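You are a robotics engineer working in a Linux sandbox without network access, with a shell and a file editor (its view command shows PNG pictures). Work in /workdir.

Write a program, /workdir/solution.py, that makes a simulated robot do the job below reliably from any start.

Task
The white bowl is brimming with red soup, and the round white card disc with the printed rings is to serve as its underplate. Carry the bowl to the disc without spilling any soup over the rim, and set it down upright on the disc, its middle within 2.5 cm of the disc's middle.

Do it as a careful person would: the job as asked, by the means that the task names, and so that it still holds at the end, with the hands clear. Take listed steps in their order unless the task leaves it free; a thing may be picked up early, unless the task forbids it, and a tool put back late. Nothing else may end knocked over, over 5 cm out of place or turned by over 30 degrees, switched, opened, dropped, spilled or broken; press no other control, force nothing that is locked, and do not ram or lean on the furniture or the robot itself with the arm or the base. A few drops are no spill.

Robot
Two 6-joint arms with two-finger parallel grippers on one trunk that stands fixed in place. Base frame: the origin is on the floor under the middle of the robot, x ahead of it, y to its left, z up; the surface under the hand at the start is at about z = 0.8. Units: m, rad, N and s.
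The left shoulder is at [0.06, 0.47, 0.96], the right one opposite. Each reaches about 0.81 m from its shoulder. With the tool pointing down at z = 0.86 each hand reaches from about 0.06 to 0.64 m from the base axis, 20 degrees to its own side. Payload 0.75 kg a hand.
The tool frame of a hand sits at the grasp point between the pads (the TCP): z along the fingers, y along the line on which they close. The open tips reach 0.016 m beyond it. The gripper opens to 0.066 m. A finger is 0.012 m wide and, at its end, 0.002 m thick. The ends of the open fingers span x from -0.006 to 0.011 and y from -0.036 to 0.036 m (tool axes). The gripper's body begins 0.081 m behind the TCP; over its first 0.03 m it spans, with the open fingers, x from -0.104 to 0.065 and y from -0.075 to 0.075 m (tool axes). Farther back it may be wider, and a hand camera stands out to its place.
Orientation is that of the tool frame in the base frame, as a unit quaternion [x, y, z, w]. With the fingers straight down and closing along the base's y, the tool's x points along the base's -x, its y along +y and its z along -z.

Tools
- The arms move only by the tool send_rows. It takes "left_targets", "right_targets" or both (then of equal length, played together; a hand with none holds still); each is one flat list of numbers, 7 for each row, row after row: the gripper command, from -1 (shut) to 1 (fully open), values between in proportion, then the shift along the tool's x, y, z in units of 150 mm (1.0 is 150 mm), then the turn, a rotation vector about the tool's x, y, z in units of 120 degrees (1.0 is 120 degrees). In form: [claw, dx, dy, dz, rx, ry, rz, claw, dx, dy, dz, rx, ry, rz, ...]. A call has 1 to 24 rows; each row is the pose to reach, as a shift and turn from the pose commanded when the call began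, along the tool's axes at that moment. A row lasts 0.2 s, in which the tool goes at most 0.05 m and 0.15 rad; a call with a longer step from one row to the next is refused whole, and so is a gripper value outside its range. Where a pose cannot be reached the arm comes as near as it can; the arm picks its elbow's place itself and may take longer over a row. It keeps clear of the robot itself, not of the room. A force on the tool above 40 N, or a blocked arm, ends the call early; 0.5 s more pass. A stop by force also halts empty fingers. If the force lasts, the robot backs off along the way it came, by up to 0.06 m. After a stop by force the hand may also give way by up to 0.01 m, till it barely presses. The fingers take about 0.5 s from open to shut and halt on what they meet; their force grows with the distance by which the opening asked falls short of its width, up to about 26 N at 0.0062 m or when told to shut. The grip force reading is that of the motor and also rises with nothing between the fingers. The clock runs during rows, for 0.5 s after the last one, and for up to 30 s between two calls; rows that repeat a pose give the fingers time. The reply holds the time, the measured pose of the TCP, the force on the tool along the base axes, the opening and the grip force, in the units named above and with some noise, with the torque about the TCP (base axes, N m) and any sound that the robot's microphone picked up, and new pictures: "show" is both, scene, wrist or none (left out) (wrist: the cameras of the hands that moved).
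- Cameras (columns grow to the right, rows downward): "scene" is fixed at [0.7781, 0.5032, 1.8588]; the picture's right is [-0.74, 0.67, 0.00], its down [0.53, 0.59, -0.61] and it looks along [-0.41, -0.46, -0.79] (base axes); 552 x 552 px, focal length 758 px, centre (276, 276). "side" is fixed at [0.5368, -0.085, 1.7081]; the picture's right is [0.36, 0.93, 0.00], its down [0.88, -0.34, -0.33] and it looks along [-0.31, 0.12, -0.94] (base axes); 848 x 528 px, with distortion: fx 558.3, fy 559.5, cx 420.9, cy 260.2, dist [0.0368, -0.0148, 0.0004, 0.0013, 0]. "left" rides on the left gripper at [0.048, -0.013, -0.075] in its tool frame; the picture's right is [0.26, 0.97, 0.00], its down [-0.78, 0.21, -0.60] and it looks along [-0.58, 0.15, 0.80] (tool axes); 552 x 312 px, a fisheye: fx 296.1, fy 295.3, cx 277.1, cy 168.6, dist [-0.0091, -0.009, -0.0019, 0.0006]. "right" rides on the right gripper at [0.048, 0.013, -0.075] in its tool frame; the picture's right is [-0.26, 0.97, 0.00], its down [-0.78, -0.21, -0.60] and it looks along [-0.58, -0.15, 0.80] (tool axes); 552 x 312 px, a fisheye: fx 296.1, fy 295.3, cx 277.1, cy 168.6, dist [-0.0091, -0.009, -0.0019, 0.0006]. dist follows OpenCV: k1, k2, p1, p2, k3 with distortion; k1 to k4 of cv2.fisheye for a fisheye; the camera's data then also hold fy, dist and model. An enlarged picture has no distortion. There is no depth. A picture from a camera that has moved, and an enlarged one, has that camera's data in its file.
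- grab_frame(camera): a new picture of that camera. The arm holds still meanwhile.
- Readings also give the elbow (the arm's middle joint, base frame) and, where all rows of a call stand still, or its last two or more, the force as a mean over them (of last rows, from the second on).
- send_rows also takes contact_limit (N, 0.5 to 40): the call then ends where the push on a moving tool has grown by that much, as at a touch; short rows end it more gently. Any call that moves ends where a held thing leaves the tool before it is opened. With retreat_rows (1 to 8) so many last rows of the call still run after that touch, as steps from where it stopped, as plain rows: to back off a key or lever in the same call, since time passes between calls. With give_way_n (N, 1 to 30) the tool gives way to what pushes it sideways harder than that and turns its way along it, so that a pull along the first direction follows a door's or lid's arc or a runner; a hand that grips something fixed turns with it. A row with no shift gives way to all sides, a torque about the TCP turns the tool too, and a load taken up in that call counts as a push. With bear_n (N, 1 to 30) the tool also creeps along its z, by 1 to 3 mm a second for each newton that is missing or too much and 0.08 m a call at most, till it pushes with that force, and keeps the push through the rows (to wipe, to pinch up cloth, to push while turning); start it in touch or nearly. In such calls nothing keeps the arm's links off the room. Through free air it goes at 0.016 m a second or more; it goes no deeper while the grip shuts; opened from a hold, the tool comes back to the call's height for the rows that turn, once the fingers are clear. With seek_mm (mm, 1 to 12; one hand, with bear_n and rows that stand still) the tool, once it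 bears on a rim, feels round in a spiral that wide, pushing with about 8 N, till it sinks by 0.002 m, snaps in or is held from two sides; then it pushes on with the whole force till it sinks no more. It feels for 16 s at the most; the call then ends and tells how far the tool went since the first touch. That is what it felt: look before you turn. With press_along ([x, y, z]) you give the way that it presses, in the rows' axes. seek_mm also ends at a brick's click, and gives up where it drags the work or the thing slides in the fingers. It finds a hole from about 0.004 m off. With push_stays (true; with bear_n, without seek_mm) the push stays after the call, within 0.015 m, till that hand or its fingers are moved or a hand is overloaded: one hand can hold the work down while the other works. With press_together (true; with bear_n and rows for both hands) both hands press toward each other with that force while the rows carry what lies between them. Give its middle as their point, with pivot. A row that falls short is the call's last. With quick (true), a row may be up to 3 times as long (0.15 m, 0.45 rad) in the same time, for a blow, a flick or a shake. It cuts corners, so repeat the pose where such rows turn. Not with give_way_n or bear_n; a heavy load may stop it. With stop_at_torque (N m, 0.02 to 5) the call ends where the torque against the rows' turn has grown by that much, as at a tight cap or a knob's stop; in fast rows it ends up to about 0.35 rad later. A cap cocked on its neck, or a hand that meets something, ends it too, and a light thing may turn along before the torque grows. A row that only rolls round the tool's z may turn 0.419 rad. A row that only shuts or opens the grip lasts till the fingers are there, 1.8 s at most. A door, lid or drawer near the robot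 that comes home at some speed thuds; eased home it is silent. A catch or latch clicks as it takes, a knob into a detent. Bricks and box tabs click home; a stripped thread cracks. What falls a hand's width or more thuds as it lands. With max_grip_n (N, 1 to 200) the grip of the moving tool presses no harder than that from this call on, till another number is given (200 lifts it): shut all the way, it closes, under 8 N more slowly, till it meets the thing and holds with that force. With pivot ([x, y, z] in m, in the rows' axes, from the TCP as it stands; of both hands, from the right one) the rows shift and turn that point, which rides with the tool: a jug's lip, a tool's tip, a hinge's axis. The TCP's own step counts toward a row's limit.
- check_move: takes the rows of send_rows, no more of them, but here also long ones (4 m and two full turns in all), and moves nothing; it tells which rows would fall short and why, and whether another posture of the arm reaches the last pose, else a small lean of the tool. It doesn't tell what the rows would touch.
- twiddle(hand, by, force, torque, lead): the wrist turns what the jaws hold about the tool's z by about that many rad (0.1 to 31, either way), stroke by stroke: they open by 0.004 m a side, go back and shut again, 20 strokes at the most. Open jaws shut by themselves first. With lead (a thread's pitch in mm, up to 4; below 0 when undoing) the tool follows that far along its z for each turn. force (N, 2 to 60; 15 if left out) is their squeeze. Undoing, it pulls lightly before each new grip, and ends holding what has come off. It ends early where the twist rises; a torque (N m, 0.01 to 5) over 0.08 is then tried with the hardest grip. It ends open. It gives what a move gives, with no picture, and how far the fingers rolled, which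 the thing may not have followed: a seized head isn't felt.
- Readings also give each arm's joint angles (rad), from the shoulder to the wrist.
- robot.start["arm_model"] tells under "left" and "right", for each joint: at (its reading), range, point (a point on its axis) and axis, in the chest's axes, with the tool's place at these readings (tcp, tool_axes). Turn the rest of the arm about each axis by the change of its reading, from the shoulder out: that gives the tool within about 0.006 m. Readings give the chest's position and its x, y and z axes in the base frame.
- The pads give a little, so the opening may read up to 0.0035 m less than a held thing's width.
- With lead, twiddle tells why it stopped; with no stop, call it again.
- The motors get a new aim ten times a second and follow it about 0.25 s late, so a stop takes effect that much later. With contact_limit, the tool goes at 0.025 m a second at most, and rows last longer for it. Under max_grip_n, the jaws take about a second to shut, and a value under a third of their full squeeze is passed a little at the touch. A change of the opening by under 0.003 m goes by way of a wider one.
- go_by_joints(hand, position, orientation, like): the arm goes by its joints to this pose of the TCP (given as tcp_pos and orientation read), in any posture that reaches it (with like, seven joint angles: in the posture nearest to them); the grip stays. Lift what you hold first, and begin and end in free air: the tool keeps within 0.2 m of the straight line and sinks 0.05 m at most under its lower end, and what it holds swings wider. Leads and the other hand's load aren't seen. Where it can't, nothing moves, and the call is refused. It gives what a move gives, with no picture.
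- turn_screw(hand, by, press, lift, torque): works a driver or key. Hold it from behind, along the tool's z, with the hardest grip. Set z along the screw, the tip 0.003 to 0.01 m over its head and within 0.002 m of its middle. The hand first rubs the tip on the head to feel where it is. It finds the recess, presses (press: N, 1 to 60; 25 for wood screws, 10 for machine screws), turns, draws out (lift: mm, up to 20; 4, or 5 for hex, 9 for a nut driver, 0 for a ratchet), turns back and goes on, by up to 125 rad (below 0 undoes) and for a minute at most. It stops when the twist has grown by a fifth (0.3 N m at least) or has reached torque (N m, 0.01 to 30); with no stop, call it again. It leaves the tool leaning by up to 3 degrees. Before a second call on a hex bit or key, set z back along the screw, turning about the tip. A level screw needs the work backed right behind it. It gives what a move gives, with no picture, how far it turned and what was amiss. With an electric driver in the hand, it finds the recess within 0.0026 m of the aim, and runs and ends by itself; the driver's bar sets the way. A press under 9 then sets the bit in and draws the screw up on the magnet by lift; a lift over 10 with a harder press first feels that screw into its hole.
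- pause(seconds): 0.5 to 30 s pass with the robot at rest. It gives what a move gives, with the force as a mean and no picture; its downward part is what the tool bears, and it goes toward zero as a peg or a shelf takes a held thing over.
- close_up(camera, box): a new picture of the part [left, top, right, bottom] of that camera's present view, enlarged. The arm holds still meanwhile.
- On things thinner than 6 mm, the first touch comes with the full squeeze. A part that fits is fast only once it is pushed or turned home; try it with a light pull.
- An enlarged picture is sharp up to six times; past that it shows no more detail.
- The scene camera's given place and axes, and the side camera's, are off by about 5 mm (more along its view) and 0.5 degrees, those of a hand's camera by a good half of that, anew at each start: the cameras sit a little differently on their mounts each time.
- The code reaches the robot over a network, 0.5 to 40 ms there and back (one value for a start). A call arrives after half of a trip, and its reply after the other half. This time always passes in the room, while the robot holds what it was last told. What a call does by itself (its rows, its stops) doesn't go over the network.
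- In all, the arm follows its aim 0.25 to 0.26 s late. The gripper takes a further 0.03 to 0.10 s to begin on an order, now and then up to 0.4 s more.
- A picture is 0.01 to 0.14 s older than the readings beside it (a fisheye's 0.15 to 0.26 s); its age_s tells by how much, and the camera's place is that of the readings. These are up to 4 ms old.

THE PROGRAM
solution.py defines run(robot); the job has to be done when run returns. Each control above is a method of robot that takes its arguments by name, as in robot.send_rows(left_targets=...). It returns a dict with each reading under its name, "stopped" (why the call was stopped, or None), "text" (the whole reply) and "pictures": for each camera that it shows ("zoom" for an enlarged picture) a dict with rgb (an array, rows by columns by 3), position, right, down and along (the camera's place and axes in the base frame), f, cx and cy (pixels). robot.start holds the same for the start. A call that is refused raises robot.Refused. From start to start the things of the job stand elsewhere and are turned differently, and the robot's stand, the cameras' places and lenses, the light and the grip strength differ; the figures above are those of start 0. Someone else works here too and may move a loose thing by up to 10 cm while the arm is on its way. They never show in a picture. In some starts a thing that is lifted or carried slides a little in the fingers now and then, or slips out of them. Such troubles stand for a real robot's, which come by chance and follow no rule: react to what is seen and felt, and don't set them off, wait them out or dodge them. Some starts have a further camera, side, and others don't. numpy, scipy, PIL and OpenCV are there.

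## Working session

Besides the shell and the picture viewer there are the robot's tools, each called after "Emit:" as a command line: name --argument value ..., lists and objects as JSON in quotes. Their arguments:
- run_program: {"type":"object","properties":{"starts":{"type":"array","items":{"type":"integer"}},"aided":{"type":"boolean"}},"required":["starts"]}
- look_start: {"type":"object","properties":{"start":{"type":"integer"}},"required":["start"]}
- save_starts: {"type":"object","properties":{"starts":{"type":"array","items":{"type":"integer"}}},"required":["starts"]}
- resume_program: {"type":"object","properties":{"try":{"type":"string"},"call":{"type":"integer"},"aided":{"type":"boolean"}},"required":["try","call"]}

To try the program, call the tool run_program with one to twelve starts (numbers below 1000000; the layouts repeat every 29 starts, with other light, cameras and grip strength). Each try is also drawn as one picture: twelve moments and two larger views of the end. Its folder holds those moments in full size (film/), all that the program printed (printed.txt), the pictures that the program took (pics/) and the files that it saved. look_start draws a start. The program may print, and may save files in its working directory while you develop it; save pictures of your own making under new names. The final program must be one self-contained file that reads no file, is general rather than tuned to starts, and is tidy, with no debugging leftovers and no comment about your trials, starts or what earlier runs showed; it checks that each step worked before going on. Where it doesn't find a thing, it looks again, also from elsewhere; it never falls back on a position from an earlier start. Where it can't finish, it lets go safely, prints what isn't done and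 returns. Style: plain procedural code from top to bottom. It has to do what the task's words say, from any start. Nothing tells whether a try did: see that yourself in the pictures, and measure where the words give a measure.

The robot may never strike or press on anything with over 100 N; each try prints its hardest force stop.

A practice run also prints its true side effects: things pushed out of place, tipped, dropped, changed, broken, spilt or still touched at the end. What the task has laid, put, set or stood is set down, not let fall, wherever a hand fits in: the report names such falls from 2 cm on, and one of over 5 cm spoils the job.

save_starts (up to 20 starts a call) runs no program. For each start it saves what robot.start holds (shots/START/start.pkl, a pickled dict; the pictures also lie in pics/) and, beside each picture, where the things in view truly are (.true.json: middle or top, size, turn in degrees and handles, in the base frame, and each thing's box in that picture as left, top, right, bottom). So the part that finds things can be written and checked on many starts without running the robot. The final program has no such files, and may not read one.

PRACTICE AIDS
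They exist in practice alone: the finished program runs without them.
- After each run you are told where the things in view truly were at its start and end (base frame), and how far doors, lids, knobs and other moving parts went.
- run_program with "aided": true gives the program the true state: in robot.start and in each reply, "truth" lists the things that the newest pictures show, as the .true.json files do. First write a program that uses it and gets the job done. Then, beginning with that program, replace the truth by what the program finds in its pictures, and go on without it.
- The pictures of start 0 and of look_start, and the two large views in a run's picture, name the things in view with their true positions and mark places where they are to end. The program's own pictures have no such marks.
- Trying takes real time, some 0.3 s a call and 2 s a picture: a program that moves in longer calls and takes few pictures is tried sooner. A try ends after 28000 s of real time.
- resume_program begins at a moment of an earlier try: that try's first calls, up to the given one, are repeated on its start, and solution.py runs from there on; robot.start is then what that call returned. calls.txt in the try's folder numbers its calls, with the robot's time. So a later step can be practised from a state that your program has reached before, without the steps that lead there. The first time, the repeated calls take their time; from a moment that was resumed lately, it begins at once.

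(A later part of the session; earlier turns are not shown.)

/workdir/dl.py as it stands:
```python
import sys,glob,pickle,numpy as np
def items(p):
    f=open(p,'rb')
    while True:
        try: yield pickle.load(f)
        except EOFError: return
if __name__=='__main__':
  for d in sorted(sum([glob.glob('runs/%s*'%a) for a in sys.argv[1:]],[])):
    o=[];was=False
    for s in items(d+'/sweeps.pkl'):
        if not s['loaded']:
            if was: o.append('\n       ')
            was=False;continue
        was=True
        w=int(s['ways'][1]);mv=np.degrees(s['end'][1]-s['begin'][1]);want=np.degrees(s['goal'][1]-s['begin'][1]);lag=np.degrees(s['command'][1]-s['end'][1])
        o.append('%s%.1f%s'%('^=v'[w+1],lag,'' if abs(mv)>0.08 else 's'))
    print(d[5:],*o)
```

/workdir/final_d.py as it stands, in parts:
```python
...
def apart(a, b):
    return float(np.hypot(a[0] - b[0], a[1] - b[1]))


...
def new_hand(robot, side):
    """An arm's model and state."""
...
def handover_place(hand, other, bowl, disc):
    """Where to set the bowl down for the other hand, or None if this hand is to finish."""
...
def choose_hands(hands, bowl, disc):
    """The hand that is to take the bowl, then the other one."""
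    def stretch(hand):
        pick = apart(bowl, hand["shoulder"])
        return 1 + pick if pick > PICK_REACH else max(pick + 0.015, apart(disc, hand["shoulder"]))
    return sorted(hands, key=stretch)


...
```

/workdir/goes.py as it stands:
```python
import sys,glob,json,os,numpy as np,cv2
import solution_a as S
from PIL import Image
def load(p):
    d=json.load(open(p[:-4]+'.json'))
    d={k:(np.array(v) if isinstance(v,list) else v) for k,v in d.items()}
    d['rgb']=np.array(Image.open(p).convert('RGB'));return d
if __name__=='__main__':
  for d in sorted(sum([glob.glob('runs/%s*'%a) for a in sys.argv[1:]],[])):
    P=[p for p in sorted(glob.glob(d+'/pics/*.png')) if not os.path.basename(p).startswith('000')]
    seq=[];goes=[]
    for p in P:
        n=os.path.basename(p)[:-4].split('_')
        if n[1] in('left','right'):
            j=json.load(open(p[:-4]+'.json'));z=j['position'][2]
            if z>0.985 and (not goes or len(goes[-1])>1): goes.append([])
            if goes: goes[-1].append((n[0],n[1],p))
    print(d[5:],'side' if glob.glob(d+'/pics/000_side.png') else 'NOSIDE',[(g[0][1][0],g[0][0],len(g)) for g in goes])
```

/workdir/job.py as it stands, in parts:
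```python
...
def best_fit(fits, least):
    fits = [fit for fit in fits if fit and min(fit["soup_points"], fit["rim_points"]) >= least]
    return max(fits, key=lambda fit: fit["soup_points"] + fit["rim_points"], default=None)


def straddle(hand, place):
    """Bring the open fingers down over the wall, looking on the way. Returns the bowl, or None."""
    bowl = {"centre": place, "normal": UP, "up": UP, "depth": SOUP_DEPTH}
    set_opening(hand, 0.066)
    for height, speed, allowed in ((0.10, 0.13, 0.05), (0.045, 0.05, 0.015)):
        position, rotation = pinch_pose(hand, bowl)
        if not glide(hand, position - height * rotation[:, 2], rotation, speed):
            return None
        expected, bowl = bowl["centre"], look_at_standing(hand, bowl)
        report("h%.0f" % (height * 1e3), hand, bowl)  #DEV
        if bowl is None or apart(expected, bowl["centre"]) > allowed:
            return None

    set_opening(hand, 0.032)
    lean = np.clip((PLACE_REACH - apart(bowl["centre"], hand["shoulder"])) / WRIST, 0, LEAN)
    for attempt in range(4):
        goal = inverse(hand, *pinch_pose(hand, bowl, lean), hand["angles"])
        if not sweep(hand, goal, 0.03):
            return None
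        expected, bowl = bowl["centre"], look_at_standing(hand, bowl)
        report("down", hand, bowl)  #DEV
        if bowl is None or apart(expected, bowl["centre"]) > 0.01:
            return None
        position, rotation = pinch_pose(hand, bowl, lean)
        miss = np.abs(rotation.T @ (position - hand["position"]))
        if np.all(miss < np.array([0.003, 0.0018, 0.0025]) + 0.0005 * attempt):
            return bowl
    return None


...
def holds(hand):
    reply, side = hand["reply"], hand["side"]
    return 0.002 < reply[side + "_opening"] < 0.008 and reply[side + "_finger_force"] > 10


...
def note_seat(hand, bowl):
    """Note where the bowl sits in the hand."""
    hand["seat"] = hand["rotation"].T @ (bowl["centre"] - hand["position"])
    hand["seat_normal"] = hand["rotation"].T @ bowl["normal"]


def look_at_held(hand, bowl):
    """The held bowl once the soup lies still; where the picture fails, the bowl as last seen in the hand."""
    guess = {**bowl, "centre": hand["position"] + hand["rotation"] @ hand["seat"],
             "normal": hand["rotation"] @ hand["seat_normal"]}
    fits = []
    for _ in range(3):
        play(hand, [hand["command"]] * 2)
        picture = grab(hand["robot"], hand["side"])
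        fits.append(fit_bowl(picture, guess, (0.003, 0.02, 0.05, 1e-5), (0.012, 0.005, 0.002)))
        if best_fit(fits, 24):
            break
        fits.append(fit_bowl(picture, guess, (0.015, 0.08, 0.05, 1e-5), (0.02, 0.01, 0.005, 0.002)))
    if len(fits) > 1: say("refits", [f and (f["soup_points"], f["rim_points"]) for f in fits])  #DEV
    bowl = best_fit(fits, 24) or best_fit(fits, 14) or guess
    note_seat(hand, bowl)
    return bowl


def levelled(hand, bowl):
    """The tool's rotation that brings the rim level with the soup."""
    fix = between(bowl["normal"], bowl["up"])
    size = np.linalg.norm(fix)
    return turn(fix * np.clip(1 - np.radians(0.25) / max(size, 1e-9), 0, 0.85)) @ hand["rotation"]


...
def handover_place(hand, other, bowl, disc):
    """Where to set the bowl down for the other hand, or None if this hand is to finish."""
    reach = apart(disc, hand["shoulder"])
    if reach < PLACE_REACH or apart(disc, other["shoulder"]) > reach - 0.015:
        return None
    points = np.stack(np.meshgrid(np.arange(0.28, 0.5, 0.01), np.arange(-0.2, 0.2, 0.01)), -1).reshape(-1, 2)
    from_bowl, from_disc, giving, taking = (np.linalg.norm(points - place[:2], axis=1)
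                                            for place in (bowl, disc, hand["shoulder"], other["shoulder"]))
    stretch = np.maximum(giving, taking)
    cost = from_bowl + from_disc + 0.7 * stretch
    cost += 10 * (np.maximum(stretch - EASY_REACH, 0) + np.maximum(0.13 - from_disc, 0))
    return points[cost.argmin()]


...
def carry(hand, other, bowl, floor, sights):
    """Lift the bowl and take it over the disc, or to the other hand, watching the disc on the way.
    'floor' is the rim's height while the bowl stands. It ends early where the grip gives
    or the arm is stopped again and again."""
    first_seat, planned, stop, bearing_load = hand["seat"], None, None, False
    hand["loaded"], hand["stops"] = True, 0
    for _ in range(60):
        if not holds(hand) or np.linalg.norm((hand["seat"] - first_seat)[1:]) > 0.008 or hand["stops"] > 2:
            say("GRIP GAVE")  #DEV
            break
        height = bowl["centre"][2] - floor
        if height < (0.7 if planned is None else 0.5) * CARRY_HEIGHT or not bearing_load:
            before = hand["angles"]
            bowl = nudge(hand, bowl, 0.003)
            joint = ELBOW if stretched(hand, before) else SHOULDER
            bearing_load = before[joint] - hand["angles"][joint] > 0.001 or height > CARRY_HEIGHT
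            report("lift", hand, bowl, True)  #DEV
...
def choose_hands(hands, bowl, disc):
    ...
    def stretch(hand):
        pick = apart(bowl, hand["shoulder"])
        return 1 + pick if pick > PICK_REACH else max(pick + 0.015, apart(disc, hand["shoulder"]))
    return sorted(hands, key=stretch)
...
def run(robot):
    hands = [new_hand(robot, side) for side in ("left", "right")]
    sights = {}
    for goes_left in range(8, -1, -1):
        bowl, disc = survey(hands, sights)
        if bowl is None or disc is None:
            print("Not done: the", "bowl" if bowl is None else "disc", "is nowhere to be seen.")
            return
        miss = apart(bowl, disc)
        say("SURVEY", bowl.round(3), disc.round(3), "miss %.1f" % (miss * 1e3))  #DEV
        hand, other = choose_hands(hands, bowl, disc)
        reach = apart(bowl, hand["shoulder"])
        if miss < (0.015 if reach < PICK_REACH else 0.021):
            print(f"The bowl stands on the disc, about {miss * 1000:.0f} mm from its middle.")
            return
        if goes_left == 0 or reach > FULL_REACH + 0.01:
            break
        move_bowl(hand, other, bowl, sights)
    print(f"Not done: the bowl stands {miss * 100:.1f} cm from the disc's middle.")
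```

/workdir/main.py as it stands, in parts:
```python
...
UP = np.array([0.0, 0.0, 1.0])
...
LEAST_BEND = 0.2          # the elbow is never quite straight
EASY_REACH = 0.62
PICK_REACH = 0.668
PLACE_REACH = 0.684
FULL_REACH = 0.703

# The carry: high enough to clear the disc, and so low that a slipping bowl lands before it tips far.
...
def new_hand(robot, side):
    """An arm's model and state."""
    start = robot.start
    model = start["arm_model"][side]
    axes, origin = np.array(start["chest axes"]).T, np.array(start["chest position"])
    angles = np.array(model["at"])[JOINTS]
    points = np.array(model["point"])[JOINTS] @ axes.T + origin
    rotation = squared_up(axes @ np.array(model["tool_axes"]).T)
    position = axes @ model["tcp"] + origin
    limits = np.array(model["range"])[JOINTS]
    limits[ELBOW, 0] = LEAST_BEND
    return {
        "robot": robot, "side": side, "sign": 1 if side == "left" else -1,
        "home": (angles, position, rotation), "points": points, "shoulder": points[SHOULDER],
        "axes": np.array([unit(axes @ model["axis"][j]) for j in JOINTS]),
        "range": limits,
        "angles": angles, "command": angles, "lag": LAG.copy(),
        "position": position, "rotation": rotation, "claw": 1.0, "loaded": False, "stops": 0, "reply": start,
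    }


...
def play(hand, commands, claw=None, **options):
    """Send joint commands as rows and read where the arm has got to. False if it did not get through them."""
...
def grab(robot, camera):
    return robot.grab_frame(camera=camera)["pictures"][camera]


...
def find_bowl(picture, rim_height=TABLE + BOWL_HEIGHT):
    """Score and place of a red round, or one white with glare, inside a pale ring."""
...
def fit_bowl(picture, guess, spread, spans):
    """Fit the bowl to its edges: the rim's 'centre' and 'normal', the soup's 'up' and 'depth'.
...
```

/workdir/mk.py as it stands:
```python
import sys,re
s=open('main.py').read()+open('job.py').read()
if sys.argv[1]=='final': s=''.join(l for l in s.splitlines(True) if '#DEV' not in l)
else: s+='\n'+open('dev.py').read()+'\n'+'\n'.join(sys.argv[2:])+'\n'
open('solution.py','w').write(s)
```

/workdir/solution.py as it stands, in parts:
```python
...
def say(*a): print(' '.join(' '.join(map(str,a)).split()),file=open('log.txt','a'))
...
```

View /workdir/v/m.png

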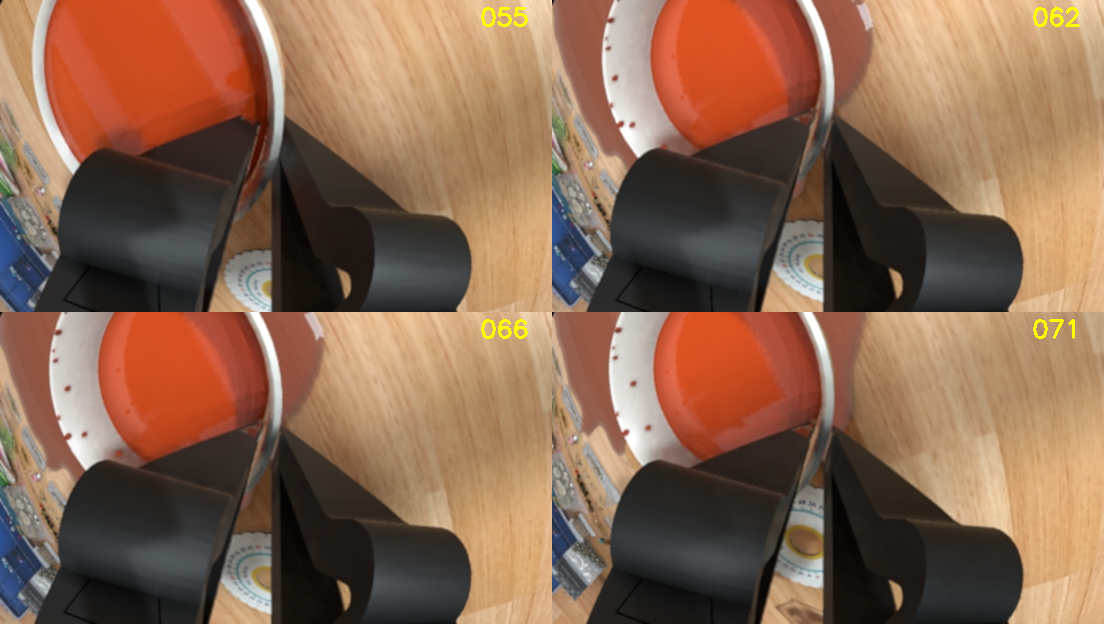

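```bash
cd /workdir && cat > dl2.py <<'E'
import sys,glob,numpy as np
from dl import items
d=glob.glob('runs/%s*'%sys.argv[1])[0];D=np.degrees
for s in items(d+'/sweeps.pkl'):
    if float(sys.argv[2])<s['t']<float(sys.argv[3]):
        print('t%.1f'%s['t'],'ways',s['ways'].astype(int),'want',D(s['goal']-s['begin']).round(1),'lag',D(s['lag']).round(1)[[1,2,4]],'err',D(s['end']-s['goal']).round(1),'z%.1f'%(s['z']*1e3),'F%.0f'%np.linalg.norm(s['F']),'' if s['done'] else 'STOP')
E
python3 dl2.py 048_start144 20 66; echo; python3 dl2.py 047_start144 45 63
```

```text
t22.1 ways [-1  1 -1 -1  1  1] want [ -0.3  12.1 -15.4  -0.2  10.1   0.3] lag [ 0.7 -0.2  0.5] err [-0.1  0.2  0.   0.1  0.5 -0.2] z843.3 F29 
t24.3 ways [ 0 -1  0 -1 -1  1] want [-0.1 -0.2 -0.1 -0.1 -0.6  0.2] lag [-0.7 -0.2 -0.4] err [ 0.   0.4 -1.   0.   0.5  0.1] z848.1 F21 
t30.2 ways [ 0 -1  1  1 -1 -1] want [ -0.1  -6.   12.4   0.6 -12.   -0.5] lag [-1.1  0.2 -0.8] err [ 0.1  1.  -1.1 -0.1 -0.1 -0.2] z844.8 F24 STOP
t32.1 ways [-1 -1  1  1  0  1] want [-0.1 -1.   1.1  0.1  0.1  0.2] lag [-1.4  0.4  0. ] err [-0.1  0.5 -0.2  0.4 -0.2  0. ] z845.0 F33 
t40.5 ways [ 0  0 -1  1  1  0] want [ 0.  -0.  -0.7  0.3  1.1  0. ] lag [-0.7 -0.2  0. ] err [-0.   0.1  0.4 -0.1 -0.3  0.1] z846.9 F8 
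t43.4 ways [ 0  0 -1  0  1  0] want [ 0.  -0.  -0.6  0.   0.6  0.1] lag [-0.7 -0.6  0.3] err [ 0.  -0.  -0.2 -0.1  0.6  0.1] z851.0 F25 
t46.3 ways [ 0  0 -1  0 -1  0] want [ 0.   0.  -0.4  0.1 -0.2  0. ] lag [-0.7 -0.3 -0.6] err [-0.   0.  -0.2  0.   0.1  0.2] z855.1 F18 
t50.6 ways [ 1 -1 -1 -1  1  1] want [ 0.2 -2.7 -1.7 -1.4  4.1  4.9] lag [-2.  -0.5 -0.3] err [ 0.1  2.5  0.3 -0.2 -0.4 -0.1] z862.6 F26 
t52.9 ways [ 1  1  1 -1 -1  1] want [ 0.1 -2.5  6.5 -0.9 -6.7  4.2] lag [ 0.5  0.2 -0.7] err [ 0.1  1.4 -0.5  0.1 -0.6 -0.3] z844.6 F28 
t55.8 ways [ 0 -1 -1  1  1 -1] want [ 0.  -0.4  0.   0.5  1.1 -0.1] lag [-3.1 -0.8  0.1] err [-0.  -0.3 -0.4 -0.2  0.1 -0.3] z853.8 F15 
t60.3 ways [-1 -1 -1 -1  1  1] want [-0.7 -3.2 -1.7 -0.2  4.9  0.6] lag [-2.8 -0.3 -0. ] err [ 0.  -0.8  0.1 -0.2 -0.   0.7] z901.6 F11 
t63.4 ways [-1  1  1  1 -1 -1] want [-0.7  0.8  7.4  0.3 -7.5 -0.8] lag [-0.6  0.9 -0.2] err [ 0.1 -0.9  0.4  0.1 -0.4  0.1] z862.9 F25 

t47.8 ways [ 0  0 -1  1 -1  0] want [ 0.   0.  -0.1  0.3 -1.1 -0.1] lag [-1.4 -0.2 -0.7] err [ 0.1 -0.1 -0.5  0.2  0.5  0.1] z849.7 F10 
t52.1 ways [ 1 -1 -1 -1  1  1] want [ 0.3 -2.8 -1.7 -1.7  4.1  5.3] lag [-1.8 -0.1 -0.3] err [-0.   1.3 -0.1 -0.1  0.4  0.1] z871.9 F15 
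t54.5 ways [ 1  1  1 -1 -1  1] want [ 0.3 -1.3  7.2 -1.1 -7.9  4.3] lag [-0.2  1.1 -1.2] err [ 0.   0.6  0.5  0.3 -0.7 -0.3] z840.7 F28 
t57.4 ways [ 0 -1 -1  1  1  0] want [ 0.  -0.3  0.   0.2  0.4 -0. ] lag [-2.9 -0.  -0.5] err [-0.  -0.2  0.   0.  -0.4  0.5] z845.8 F21 
t61.4 ways [-1 -1  1  0 -1  1] want [-2.4 -4.7  8.2 -0.  -3.5  0.3] lag [-2.8  0.6 -0.5] err [ 0.2 -0.1  0.2  0.   0.1  0.4] z849.9 F32 
```

```bash
cd /workdir && cat > lay.py <<'E'
import glob,json,pickle,types,numpy as np,sys,importlib
S=importlib.import_module(sys.argv[1])
st=pickle.load(open('shots/0/start.pkl','rb'));R=types.SimpleNamespace(start=st)
H=[S.new_hand(R,s) for s in('left','right')]
def find(k):
    for s in(k,k+29):
        T={}
        for p in glob.glob('shots/%d/pics/*.true.json'%s):
            j=json.load(open(p));j=j['things'] if isinstance(j,dict) and 'things' in j else j
            for t in j:
                if t['name'] in('bead bowl','braiding disc'): T[t['name']]=np.array(t.get('centre') or t.get('middle'))
        if len(T)==2: return T['bead bowl'],T['braiding disc']
for k in range(29):
    b,d=find(k);h,o=S.choose_hands(H,b,d);stop=S.handover_place(h,o,b,d);r=lambda p,x:S.apart(p,x['shoulder'])
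    pick=r(b,h);place=r(d,h if stop is None else o)
    if max(pick,place)>0.63 or len(sys.argv)>2: print(k,h['side'][0],'bowl L%.3f R%.3f disc L%.3f R%.3f'%(r(b,H[0]),r(b,H[1]),r(d,H[0]),r(d,H[1])),'| pick %.3f place %.3f'%(pick,place),'' if stop is None else 'handover %s %.3f/%.3f'%(stop.round(2),r(stop,h),r(stop,o)))
E
python3 lay.py final_d; python3 - <<'E'
import glob,numpy as np,os
from dl import items
import final_d as S
A=[]
for d in glob.glob('runs/04[1578]*'):
    for tag,r,b,h,t in items(d+'/log.pkl'):
        if tag=='carry' and b and '048_start144' not in d: A.append((S.apart(b['centre'],h['shoulder']),np.degrees(h['angles'][2])))
A=np.array(A)
for lo in np.arange(0.63,0.70,0.01):
    m=(A[:,0]>=lo)&(A[:,0]<lo+0.01)
    if m.any(): print('%.2f'%lo,m.sum(),A[m,1].min().round(),A[m,1].max().round())
E
```

```text
5 l bowl L0.662 R0.571 disc L0.576 R0.716 | pick 0.662 place 0.576 
7 l bowl L0.652 R0.521 disc L0.525 R0.710 | pick 0.652 place 0.525 
10 r bowl L0.788 R0.437 disc L0.685 R0.680 | pick 0.437 place 0.680 
14 l bowl L0.666 R0.564 disc L0.648 R0.744 | pick 0.666 place 0.648 
15 l bowl L0.662 R0.467 disc L0.580 R0.724 | pick 0.662 place 0.580 
16 l bowl L0.652 R0.618 disc L0.667 R0.679 | pick 0.652 place 0.667 
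17 r bowl L0.722 R0.596 disc L0.710 R0.768 | pick 0.596 place 0.710 handover [0.46 0.  ] 0.617/0.617
19 r bowl L0.722 R0.374 disc L0.621 R0.670 | pick 0.374 place 0.670 
20 r bowl L0.819 R0.342 disc L0.604 R0.673 | pick 0.342 place 0.673 
21 l bowl L0.655 R0.573 disc L0.690 R0.825 | pick 0.655 place 0.690 
22 r bowl L0.716 R0.560 disc L0.643 R0.715 | pick 0.560 place 0.643 handover [ 0.44 -0.02] 0.589/0.620
23 r bowl L0.804 R0.538 disc L0.649 R0.714 | pick 0.538 place 0.649 handover [ 0.44 -0.02] 0.589/0.620
27 r bowl L0.672 R0.426 disc L0.599 R0.667 | pick 0.426 place 0.667 
28 l bowl L0.664 R0.560 disc L0.575 R0.723 | pick 0.664 place 0.575 
0.63 3 68.0 71.0
0.64 6 64.0 69.0
0.65 9 59.0 66.0
0.66 13 55.0 62.0
0.67 9 50.0 56.0
0.68 10 42.0 51.0
0.69 11 37.0 45.0
```

```bash
cd /workdir && python3 - <<'E'
s=open('main.py').read()
s=s.replace('''EASY_REACH = 0.62
PICK_REACH = 0.668
PLACE_REACH = 0.684
FULL_REACH = 0.703
''','''EASY_REACH = 0.62
LOW_REACH = 0.657         # farther out the arm goes in arches, which take the bowl up high
UPRIGHT_REACH = 0.684     # farther out the fingers cannot stand steeper than the wall
FULL_REACH = 0.703
''')
s=s.replace('''"claw": 1.0, "loaded": False, "stops": 0, "reply": start,''','''"claw": 1.0, "reply": start,
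        "loaded": False, "stops": 0, "in_sight": False,''')
open('main.py','w').write(s)
j=open('job.py').read()
j=j.replace('np.clip((PLACE_REACH - apart','np.clip((UPRIGHT_REACH - apart')
j=j.replace('if reach < PLACE_REACH or','if reach < LOW_REACH or')
j=j.replace('if pick > PICK_REACH else','if pick > LOW_REACH else')
j=j.replace('(0.015 if reach < PICK_REACH else 0.021)','(0.015 if reach < LOW_REACH else 0.02)')
old=j[j.index('def look_at_held('):j.index('def levelled(')]
new='''def look_at_held(hand, bowl):
    """The held bowl once the soup lies still; one that is not in its seat is sought lower down.
    What does not show is taken as last seen in the hand. Notes whether the bowl is 'in_sight' at all."""
    guess = {**bowl, "centre": hand["position"] + hand["rotation"] @ hand["seat"],
             "normal": hand["rotation"] @ hand["seat_normal"]}
    fits = []
    for slide in (0, 0.008, 0.016):
        play(hand, [hand["command"]] * 2)
        picture = grab(hand["robot"], hand["side"])
        fits.append(fit_bowl(picture, guess, (0.003, 0.02, 0.05, 1e-5), (0.012, 0.005, 0.002)))
        if best_fit(fits, 24):
            break
        lower = {**guess, "centre": guess["centre"] - slide * UP}
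        fits.append(fit_bowl(picture, lower, (0.015, 0.08, 0.05, 1e-5), (0.02, 0.01, 0.005, 0.002)))
    if len(fits) > 1: say("refits", [f and (f["soup_points"], f["rim_points"]) for f in fits])  #DEV
    whole = best_fit(fits, 24) or best_fit(fits, 14)
    rim = max((fit for fit in fits if fit and fit["rim_points"] >= 24), key=lambda fit: fit["rim_points"], default=None)
    hand["in_sight"] = bool(whole or rim)
    bowl = whole or {**guess, "centre": (rim or guess)["centre"]}
    note_seat(hand, bowl)
    return bowl


'''
j=j.replace(old,new)
j=j.replace('''It ends early where the grip gives
    or the arm is stopped again and again."""''','''It ends early where the grip gives,
    the bowl is lost from sight or the arm is stopped again and again."""''')
j=j.replace('''        if not holds(hand) or np.linalg.norm((hand["seat"] - first_seat)[1:]) > 0.008 or hand["stops"] > 2:
''','''        slid = np.linalg.norm((hand["seat"] - first_seat)[1:]) > 0.008
        if slid or not holds(hand) or not hand["in_sight"] or hand["stops"] > 2:
''')
open('job.py','w').write(j)
E
python3 mk.py final && cp solution.py final_e.py && grep -n "PICK_REACH\|PLACE_REACH" solution.py; awk 'length>120' solution.py; python3 lay.py final_e | cut -c1-110
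cat > lost.py <<'E'
import glob,os,numpy as np,final_e as S
from goes import load
from dl import items
def test(d,good,later):
    P=load(d+'/pics/%s.png'%good);A=np.stack([P['right'],P['down'],P['along']],1)
    f=None
    for dz in(0.005,0.012):
        _,c=S.find_bowl(P,0.851+dz);c=P['position']+A@np.array([-56*(1 if 'left' in good else -1),-20,85])*1e-3
        f=S.best_fit([f,S.fit_bowl(P,{'centre':c,'normal':S.UP,'up':S.UP,'depth':0.0053},(0.015,0.08,0.05,1e-4),(0.02,0.01,0.005,0.002))],14)
    Q=[load(d+'/pics/%s.png'%n) for n in later];B=np.stack([Q[0]['right'],Q[0]['down'],Q[0]['along']],1)
    h={'position':Q[0]['position'],'rotation':B,'seat':A.T@(f['centre']-P['position']),'seat_normal':A.T@f['normal'],'command':0,'robot':0,'side':0}
    s0=h['seat'];it=iter(Q+Q[-1:]*2);S.play=lambda *a:0;S.grab=lambda *a:next(it)
    b=S.look_at_held(h,f);print(d[5:],later[0],'in sight',h['in_sight'],'moved in hand',(B@(h['seat']-s0)*1e3).round(),b['soup_points'],b['rim_points'])
test('runs/048_start144','055_left',['062_left','064_left','066_left'])
def around(d,n):
    ps=[os.path.basename(p)[:-4] for p in sorted(glob.glob(d+'/pics/*.png')) if 'left' in p or 'right' in p];i=next(k for k,p in enumerate(ps) if p.startswith(n));return ps,i
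for d,n,back in(('runs/031_start65','052',2),('runs/043_start127','162',1),('runs/044_start278','136',1),('runs/046_start145','062',1)):
    ps,i=around(d,n);test(d,ps[i-back],ps[i-back+1:i+2])
E
python3 lost.py
```

```text
7 l bowl L0.652 R0.521 disc L0.525 R0.710 | pick 0.652 place 0.525 
10 r bowl L0.788 R0.437 disc L0.685 R0.680 | pick 0.437 place 0.680 
14 r bowl L0.666 R0.564 disc L0.648 R0.744 | pick 0.564 place 0.648 handover [0.46 0.  ] 0.617/0.617
16 l bowl L0.652 R0.618 disc L0.667 R0.679 | pick 0.652 place 0.667 
17 r bowl L0.722 R0.596 disc L0.710 R0.768 | pick 0.596 place 0.710 handover [0.46 0.  ] 0.617/0.617
21 l bowl L0.655 R0.573 disc L0.690 R0.825 | pick 0.655 place 0.690 
22 r bowl L0.716 R0.560 disc L0.643 R0.715 | pick 0.560 place 0.643 handover [ 0.44 -0.02] 0.589/0.620
23 r bowl L0.804 R0.538 disc L0.649 R0.714 | pick 0.538 place 0.649 handover [ 0.44 -0.02] 0.589/0.620
048_start144 062_left in sight True moved in hand [  4.  -4. -17.] 34 42
031_start65 049_left in sight True moved in hand [  3.  -6. -19.] 27 35
043_start127 162_left in sight True moved in hand [  3.  -3. -17.] 26 29
044_start278 136_left in sight True moved in hand [  2.  -3. -12.] 27 37
046_start145 062_left in sight True moved in hand [ 3. -0. -8.] 31 31
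```

```bash
cd /workdir && cmp solution.py final_e.py && wc -l solution.py && ls
```

```text
790 solution.py
an1.py
cal.py
chk.py
ctl.py
det.py
dev.py
dl.py
dl2.py
e1.py
e10.py
e11.py
e12.py
e13.py
e2.py
e3.py
e4.py
e5.py
e6.py
e7.py
e8.py
e9.py
emu.py
ends.py
ev.py
final_a.py
final_b.py
final_c.py
final_d.py
final_e.py
fol.pkl
fol.py
fol2.py
fol3.pkl
fol3.py
fol4.pkl
fol4.py
fol5.py
fol6.py
fol7.py
fol8.py
fol9.pkl
fol9.py
goes.py
hs.py
job.py
job_023.py
job_a.py
job_b.py
job_c0.py
job_d.py
job_old.py
lay.py
lib.py
lost.py
main.py
main_023.py
main_a.py
main_b.py
main_c0.py
main_d.py
main_old.py
mk.py
mkres.py
mont.py
path.py
path2.py
pics
plot.py
pm.py
prof.py
pv.py
rch.py
rec.py
rel.py
rel2.py
rp.py
runs
seat.py
seat2.py
seat3.py
seat4.py
shots
sm.py
solution.py
solution_a.py
solution_b.py
solution_dev_023.py
st1.py
start0
summ.py
sw.py
sw2.py
sw3.py
sw4.py
t1.py
t2.py
t20.py
t3.py
t4.py
t5.py
t6.py
t7.py
t8.py
t9.py
truth.pkl
v
vis.py
vis0.py
x1.py
x2.py
```

```bash
cd /workdir && sed -n 1,330p solution.py
```

```text
"""Carry a brimming bowl of soup to a ringed card disc and set it down on it.

The fixed cameras find bowl and disc. One hand pinches the bowl's wall, carries it
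low and slowly, and keeps it level by the soup's edge as its own camera sees it.
Where no one arm reaches both places, the bowl is set down on the way and the
other hand takes it on.
"""
import cv2
import numpy as np
from scipy.ndimage import gaussian_filter1d
from scipy.optimize import least_squares
from scipy.spatial.transform import Rotation

UP = np.array([0.0, 0.0, 1.0])
FINGERS_DOWN = np.diag([-1.0, 1.0, -1.0])
TABLE = 0.8

# The bowl, the soup and the disc (m).
BOWL_HEIGHT = 0.051
RIM_OUTER = 0.0600
RIM_INNER = 0.0577
RIM_ROUNDING = 0.0011     # the rim is widest this far under its top
WALL_SLOPE = 0.52         # radius lost for each metre down the inside
SOUP_DEPTH = 0.0057       # the soup's edge under the rim
DISC_TOP = TABLE + 0.002

# The pinch on the wall.
FLARE = np.radians(16)    # the wall leans out by this much, and so do the fingers
PINCH_RADIUS = 0.056
PINCH_DEPTH = 0.022       # finger tips under the rim
LEAN = np.radians(9)      # at the first touch the fingers stand this much steeper than the wall
PAD = np.array([0.003, 0.0, 0.005])   # from the TCP to the middle of the pads' hold, in tool axes
WRIST = 0.2               # from the wrist's centre to the TCP

# The arms. Reaches are from the shoulder to the bowl's middle, seen from above.
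JOINTS = [0, 1, 3, 4, 5, 6]
SHOULDER, ELBOW = 1, 2
LAG = np.radians([[-0.2, -1.45, -0.35, -0.2, -0.6, -0.3],    # a joint trails its command by this
                  [0.2, 0.65, 0.35, 0.2, 0.0, 0.3]])         # as its angle falls, and as it grows
LOADED_LAG = np.radians([0, -0.6, -0.4, 0, 0, 0])            # and by this more with the bowl
SLACK = np.radians(1.2)   # a stretched arm's shoulder bears neither way this far from sinking
OVERSHOOT = np.radians(1.7)   # more than a stretched arm's elbow strays from its command
LEAST_BEND = 0.2          # the elbow is never quite straight
EASY_REACH = 0.62
LOW_REACH = 0.657         # farther out the arm goes in arches, which take the bowl up high
UPRIGHT_REACH = 0.684     # farther out the fingers cannot stand steeper than the wall
FULL_REACH = 0.703

# The carry: high enough to clear the disc, and so low that a slipping bowl lands before it tips far.
CARRY_HEIGHT = 0.008
CARRY_STEP = 0.04

# The table as seen from above.
CELL = 0.002
GRID_X = np.arange(0.12, 0.86, CELL)
GRID_Y = np.arange(-0.56, 0.56, CELL)
SURE_SCORE = 0.36         # a place that scores less is not taken for the bowl or the disc


# ---------------------------------------------------------------- geometry

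def unit(v):
    return np.asarray(v, float) / np.linalg.norm(v)


def turn(vector):
    return Rotation.from_rotvec(vector).as_matrix()


def turn_vector(matrix):
    return Rotation.from_matrix(matrix).as_rotvec()


def between(a, b):
    """Rotation vector that takes the unit vector a to b."""
    axis = np.cross(a, b)
    size = np.linalg.norm(axis)
    return axis * np.arctan2(size, a @ b) / max(size, 1e-12)


def squared_up(matrix):
    left, _, right = np.linalg.svd(matrix)
    return left @ right


def apart(a, b):
    return float(np.hypot(a[0] - b[0], a[1] - b[1]))


def bearing(origin, point):
    return np.arctan2(point[1] - origin[1], point[0] - origin[0])


# ---------------------------------------------------------------- the arms

def new_hand(robot, side):
    """An arm's model and state."""
    start = robot.start
    model = start["arm_model"][side]
    axes, origin = np.array(start["chest axes"]).T, np.array(start["chest position"])
    angles = np.array(model["at"])[JOINTS]
    points = np.array(model["point"])[JOINTS] @ axes.T + origin
    rotation = squared_up(axes @ np.array(model["tool_axes"]).T)
    position = axes @ model["tcp"] + origin
    limits = np.array(model["range"])[JOINTS]
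    limits[ELBOW, 0] = LEAST_BEND
    return {
        "robot": robot, "side": side, "sign": 1 if side == "left" else -1,
        "home": (angles, position, rotation), "points": points, "shoulder": points[SHOULDER],
        "axes": np.array([unit(axes @ model["axis"][j]) for j in JOINTS]),
        "range": limits,
        "angles": angles, "command": angles, "lag": LAG.copy(),
        "position": position, "rotation": rotation, "claw": 1.0, "reply": start,
        "loaded": False, "stops": 0, "in_sight": False,
    }


def forward(hand, angles):
    """Position, rotation and Jacobian of the tool at these joint angles."""
    home, position, rotation = hand["home"]
    moved, shift, axes, points = np.eye(3), np.zeros(3), [], []
    for axis, point, change in zip(hand["axes"], hand["points"], angles - home):
        axes.append(moved @ axis)
        points.append(moved @ point + shift)
        joint = turn(axis * change)
        shift = shift + moved @ (point - joint @ point)
        moved = moved @ joint
    position = moved @ position + shift
    jacobian = np.vstack([np.cross(axes, position - np.array(points)).T, np.array(axes).T])
    return position, moved @ rotation, jacobian


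def inverse(hand, position, rotation, angles):
    """The joint angles next to the given ones that bring the tool nearest to a pose."""
    low, high = hand["range"].T
    for _ in range(60):
        at, turned, jacobian = forward(hand, angles)
        error = np.r_[position - at, turn_vector(rotation @ turned.T)]
        step = np.linalg.lstsq(jacobian, error, rcond=1e-4)[0]
        free = np.where(step < 0, angles > low, angles < high)
        step = np.linalg.lstsq(jacobian * free, error, rcond=1e-4)[0]
        size = np.abs(step).max()
        if size < 1e-6:
            break
        angles = np.clip(angles + step * min(1, 0.3 / size), low, high)
    return angles


def with_rotation(hand, angles, rotation):
    """The same place of the wrist, with the tool turned to this rotation."""
    position, turned, _ = forward(hand, angles)
    return inverse(hand, position + WRIST * (rotation - turned)[:, 2], rotation, angles)


def play(hand, commands, claw=None, **options):
    """Send joint commands as rows and read where the arm has got to. False if it did not get through them."""
    side = hand["side"]
    hand["claw"] = hand["claw"] if claw is None else claw
    origin, axes, _ = forward(hand, hand["command"])
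    rows = []
    for command in commands:
        position, rotation, _ = forward(hand, command)
        rows += [hand["claw"], *(axes.T @ (position - origin) / 0.15),
                 *(turn_vector(axes.T @ rotation) / np.radians(120))]
    options[side + "_targets"] = [float(value) for value in rows]
    try:
        reply = hand["reply"] = hand["robot"].send_rows(**{"show": "none", **options})
    except hand["robot"].Refused as refusal:
        print("A move was refused:", refusal)
        hand["command"] = hand["angles"]
        return False
    hand["position"] = np.array(reply[side + "_tcp_pos"])
    hand["rotation"] = Rotation.from_quat(reply[side + "_orientation"]).as_matrix()
    hand["angles"] = inverse(hand, hand["position"], hand["rotation"],
                             np.array(reply[side + "_joint angles"])[JOINTS])
    done = not reply["stopped"] and "out of reach" not in reply["text"]
    hand["command"] = commands[-1] if done else hand["angles"]
    return done


def stretched(hand, angles):
    """Whether the arm is so straight that the friction of shoulder and elbow, when they work
    against each other, reads as a force large enough to stop it."""
    return angles[ELBOW] < np.radians(56 if hand["loaded"] else 42)


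def sweep(hand, goal, speed, way=None):
    """Go to joint angles in one smooth stroke, with the joints' friction taken up first.
    'way' makes shoulder and elbow both bear up (-1) or down (+1), moving or not,
    but for the resting shoulder of a stretched arm, which goes slack."""
    begin = hand["angles"]
    change = goal - begin
    ways = np.sign(change) * (np.abs(change) > np.radians([0.08, 0.12, 0.12, 0.1, 0.1, 0.1]))
    far = stretched(hand, np.minimum(begin, goal))
    slack = far and not ways[SHOULDER]
    if way:
        ways[[SHOULDER, ELBOW]] = 0 if slack else way, way
    poses = [forward(hand, begin + share * change) for share in np.linspace(0, 1, 9)]
    length = 8 * max(np.linalg.norm(a[0] - b[0]) for a, b in zip(poses, poses[1:]))
    angle = 8 * max(np.linalg.norm(turn_vector(a[1] @ b[1].T)) for a, b in zip(poses, poses[1:]))
    count = max(4, int(np.ceil(max(length, angle / 3) / speed / 0.2)))
    if count > 21:
        return sweep(hand, begin + change / 2, speed, way) and sweep(hand, goal, speed, way)

    before = hand["command"] - begin
    row, joint = (ways > 0).astype(int), np.arange(6)
    lag = np.where(ways != 0, hand["lag"][row, joint], before)
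    if slack:
        lag[SHOULDER] = hand["lag"][1, SHOULDER] - SLACK
    commands = [begin + (before + lag) / 2, begin + lag]
    commands += [begin + lag + change * (1 - np.cos(np.pi * i / count)) / 2 for i in range(1, count + 1)]
    if not play(hand, commands + commands[-1:]):
        hand["lag"] = LAG + LOADED_LAG * hand["loaded"]
        hand["stops"] += 1
        return False

    surprise = np.clip((hand["command"] - hand["angles"] - lag) * (ways != 0), -0.02, 0.02)
    hand["lag"][row, joint] += surprise
    if not (far and way):
        hand["lag"][1 - row, joint] += surprise * np.where(joint == SHOULDER, 0.3, 0.6)
    hand["lag"] = np.array([np.minimum(*hand["lag"]), np.maximum(*hand["lag"])])
    return True


def strains(hand, goal):
    """Whether shoulder and elbow would work against each other in a stretched arm."""
    change = goal - hand["angles"]
    return change[SHOULDER] * change[ELBOW] < 0 and stretched(hand, np.minimum(hand["angles"], goal))


def travel(hand, goal, speed):
    """Go to joint angles; a stretched arm goes in an arch, its two big joints first up and then down."""
    if not strains(hand, goal):
        return sweep(hand, goal, speed)
    middle = (hand["angles"] + goal) / 2
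    if abs(goal[ELBOW] - hand["angles"][ELBOW]) > np.radians(25):
        return travel(hand, middle, speed) and travel(hand, goal, speed)
    halfway = forward(hand, middle)[1]
    middle[[SHOULDER, ELBOW]] = np.minimum(hand["angles"], goal)[[SHOULDER, ELBOW]] - [0, OVERSHOOT]
    return sweep(hand, with_rotation(hand, middle, halfway), speed, -1) and sweep(hand, goal, speed, 1)


def glide(hand, position, rotation, speed):
    return travel(hand, inverse(hand, position, rotation, hand["angles"]), speed)


def set_opening(hand, opening, rows=1, **options):
    play(hand, [hand["command"]] * rows, claw=min(opening / 0.033 - 1, 1.0), **options)
    return hand["reply"][hand["side"] + "_opening"]


def park(hand):
    """Take the hand up and to its own side, fingers down."""
    if abs(hand["position"][1]) > 0.5:
        glide(hand, np.r_[hand["position"][:2], 1.2], hand["rotation"], 0.12)
    place = np.array([0.33, 0.42 * hand["sign"], 1.1])
    for _ in range(3):
        if np.linalg.norm(hand["position"] - place) > 0.02:
            glide(hand, place, FINGERS_DOWN, 0.13)


# ---------------------------------------------------------------- pictures

def project(picture, points):
    """Pixel places of points given in the base frame."""
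    rays = points - picture["position"]
    x, y, z = rays @ picture["right"], rays @ picture["down"], rays @ picture["along"]
    if picture.get("model") == "fisheye":
        radius = np.hypot(x, y) + 1e-12
        angle = np.minimum(np.arctan2(radius, z), 1.4)
        scale = angle * np.polyval([*picture["dist"][::-1], 1], angle ** 2) / radius
        u, v = x * scale, y * scale
    else:
        u, v = x / np.maximum(z, 1e-3), y / np.maximum(z, 1e-3)
        if picture.get("model"):
            k1, k2, p1, p2, k3 = picture["dist"]
            square = np.minimum(u * u + v * v, 1.5)
            scale = np.polyval([k3, k2, k1, 1], square)
            u, v = (u * scale + 2 * p1 * u * v + p2 * (square + 2 * u * u),
                    v * scale + p1 * (square + 2 * v * v) + 2 * p2 * u * v)
    return np.stack([picture["cx"] + picture["f"] * u,
                     picture["cy"] + picture.get("fy", picture["f"]) * v], -1)


def colours(picture, points):
    """The picture's colours at an array of points; black outside of it."""
    pixels = np.clip(project(picture, points) - 0.5, -9, 9999).astype(np.float32)
    return cv2.remap(picture["rgb"].astype(np.float32), pixels[..., 0], pixels[..., 1], cv2.INTER_LINEAR)


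def grab(robot, camera):
    return robot.grab_frame(camera=camera)["pictures"][camera]


def plan_view(picture, height, in_shade=False):
    """A level plane seen from above: where it is redder and where paler than the wood (in shade too,
    if asked), and where it shows at all, neither outside the picture nor behind the dark arms."""
    points = np.stack(np.broadcast_arrays(GRID_X[:, None], GRID_Y[None, :], height), -1)
    rgb = colours(picture, points)
    shown = (rgb.max(2) > 0) & ((points - picture["position"]) @ picture["along"] > 0.02)
    tone = np.log(rgb + 4)
    wood = shown & (tone[..., 0] > tone[..., 2] + 0.1) & (tone[..., 0] < tone[..., 1] + 0.6)
    tone -= np.median(tone[wood], 0) if wood.any() else 10
    red = np.clip((tone[..., 0] - tone[..., 1] - 0.15) / 0.25, 0, 1)
    pale = np.clip((tone[..., 2] - tone[..., 0] - 0.08) / 0.25, 0, 1)
    if not in_shade:
        pale *= np.clip((tone[..., 1] + 0.8) / 0.3, 0, 1)
    return red, pale, shown & (tone.max(2) > -0.85), points


def ring(values, shown, inner, outer):
    """Mean of the values on a ring round each cell; it fades where little of the ring shows."""
    steps = np.arange(-40, 41) * CELL
    radius = np.hypot(steps[:, None], steps)
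    kernel = np.clip((outer - radius) / CELL + 0.5, 0, 1) * np.clip((radius - inner) / CELL + 0.5, 0, 1)
    total, share = (cv2.filter2D(layer.astype(np.float32), -1, kernel / kernel.sum(),
                                 borderType=cv2.BORDER_CONSTANT) for layer in (values * shown, shown))
    return total / np.maximum(share, 0.6)


def best_place(scores, points):
    """The highest score and the middle of its peak."""
    top = np.unravel_index(scores.argmax(), scores.shape)
    near = np.linalg.norm(points - points[top], axis=2) < 0.007
    weights = np.maximum(scores[near] - 0.85 * scores[top], 0) + 1e-9
    return float(scores[top]), np.average(points[near], 0, weights)


def find_bowl(picture, rim_height=TABLE + BOWL_HEIGHT):
    """Score and place of a red round, or one white with glare, inside a pale ring."""
```

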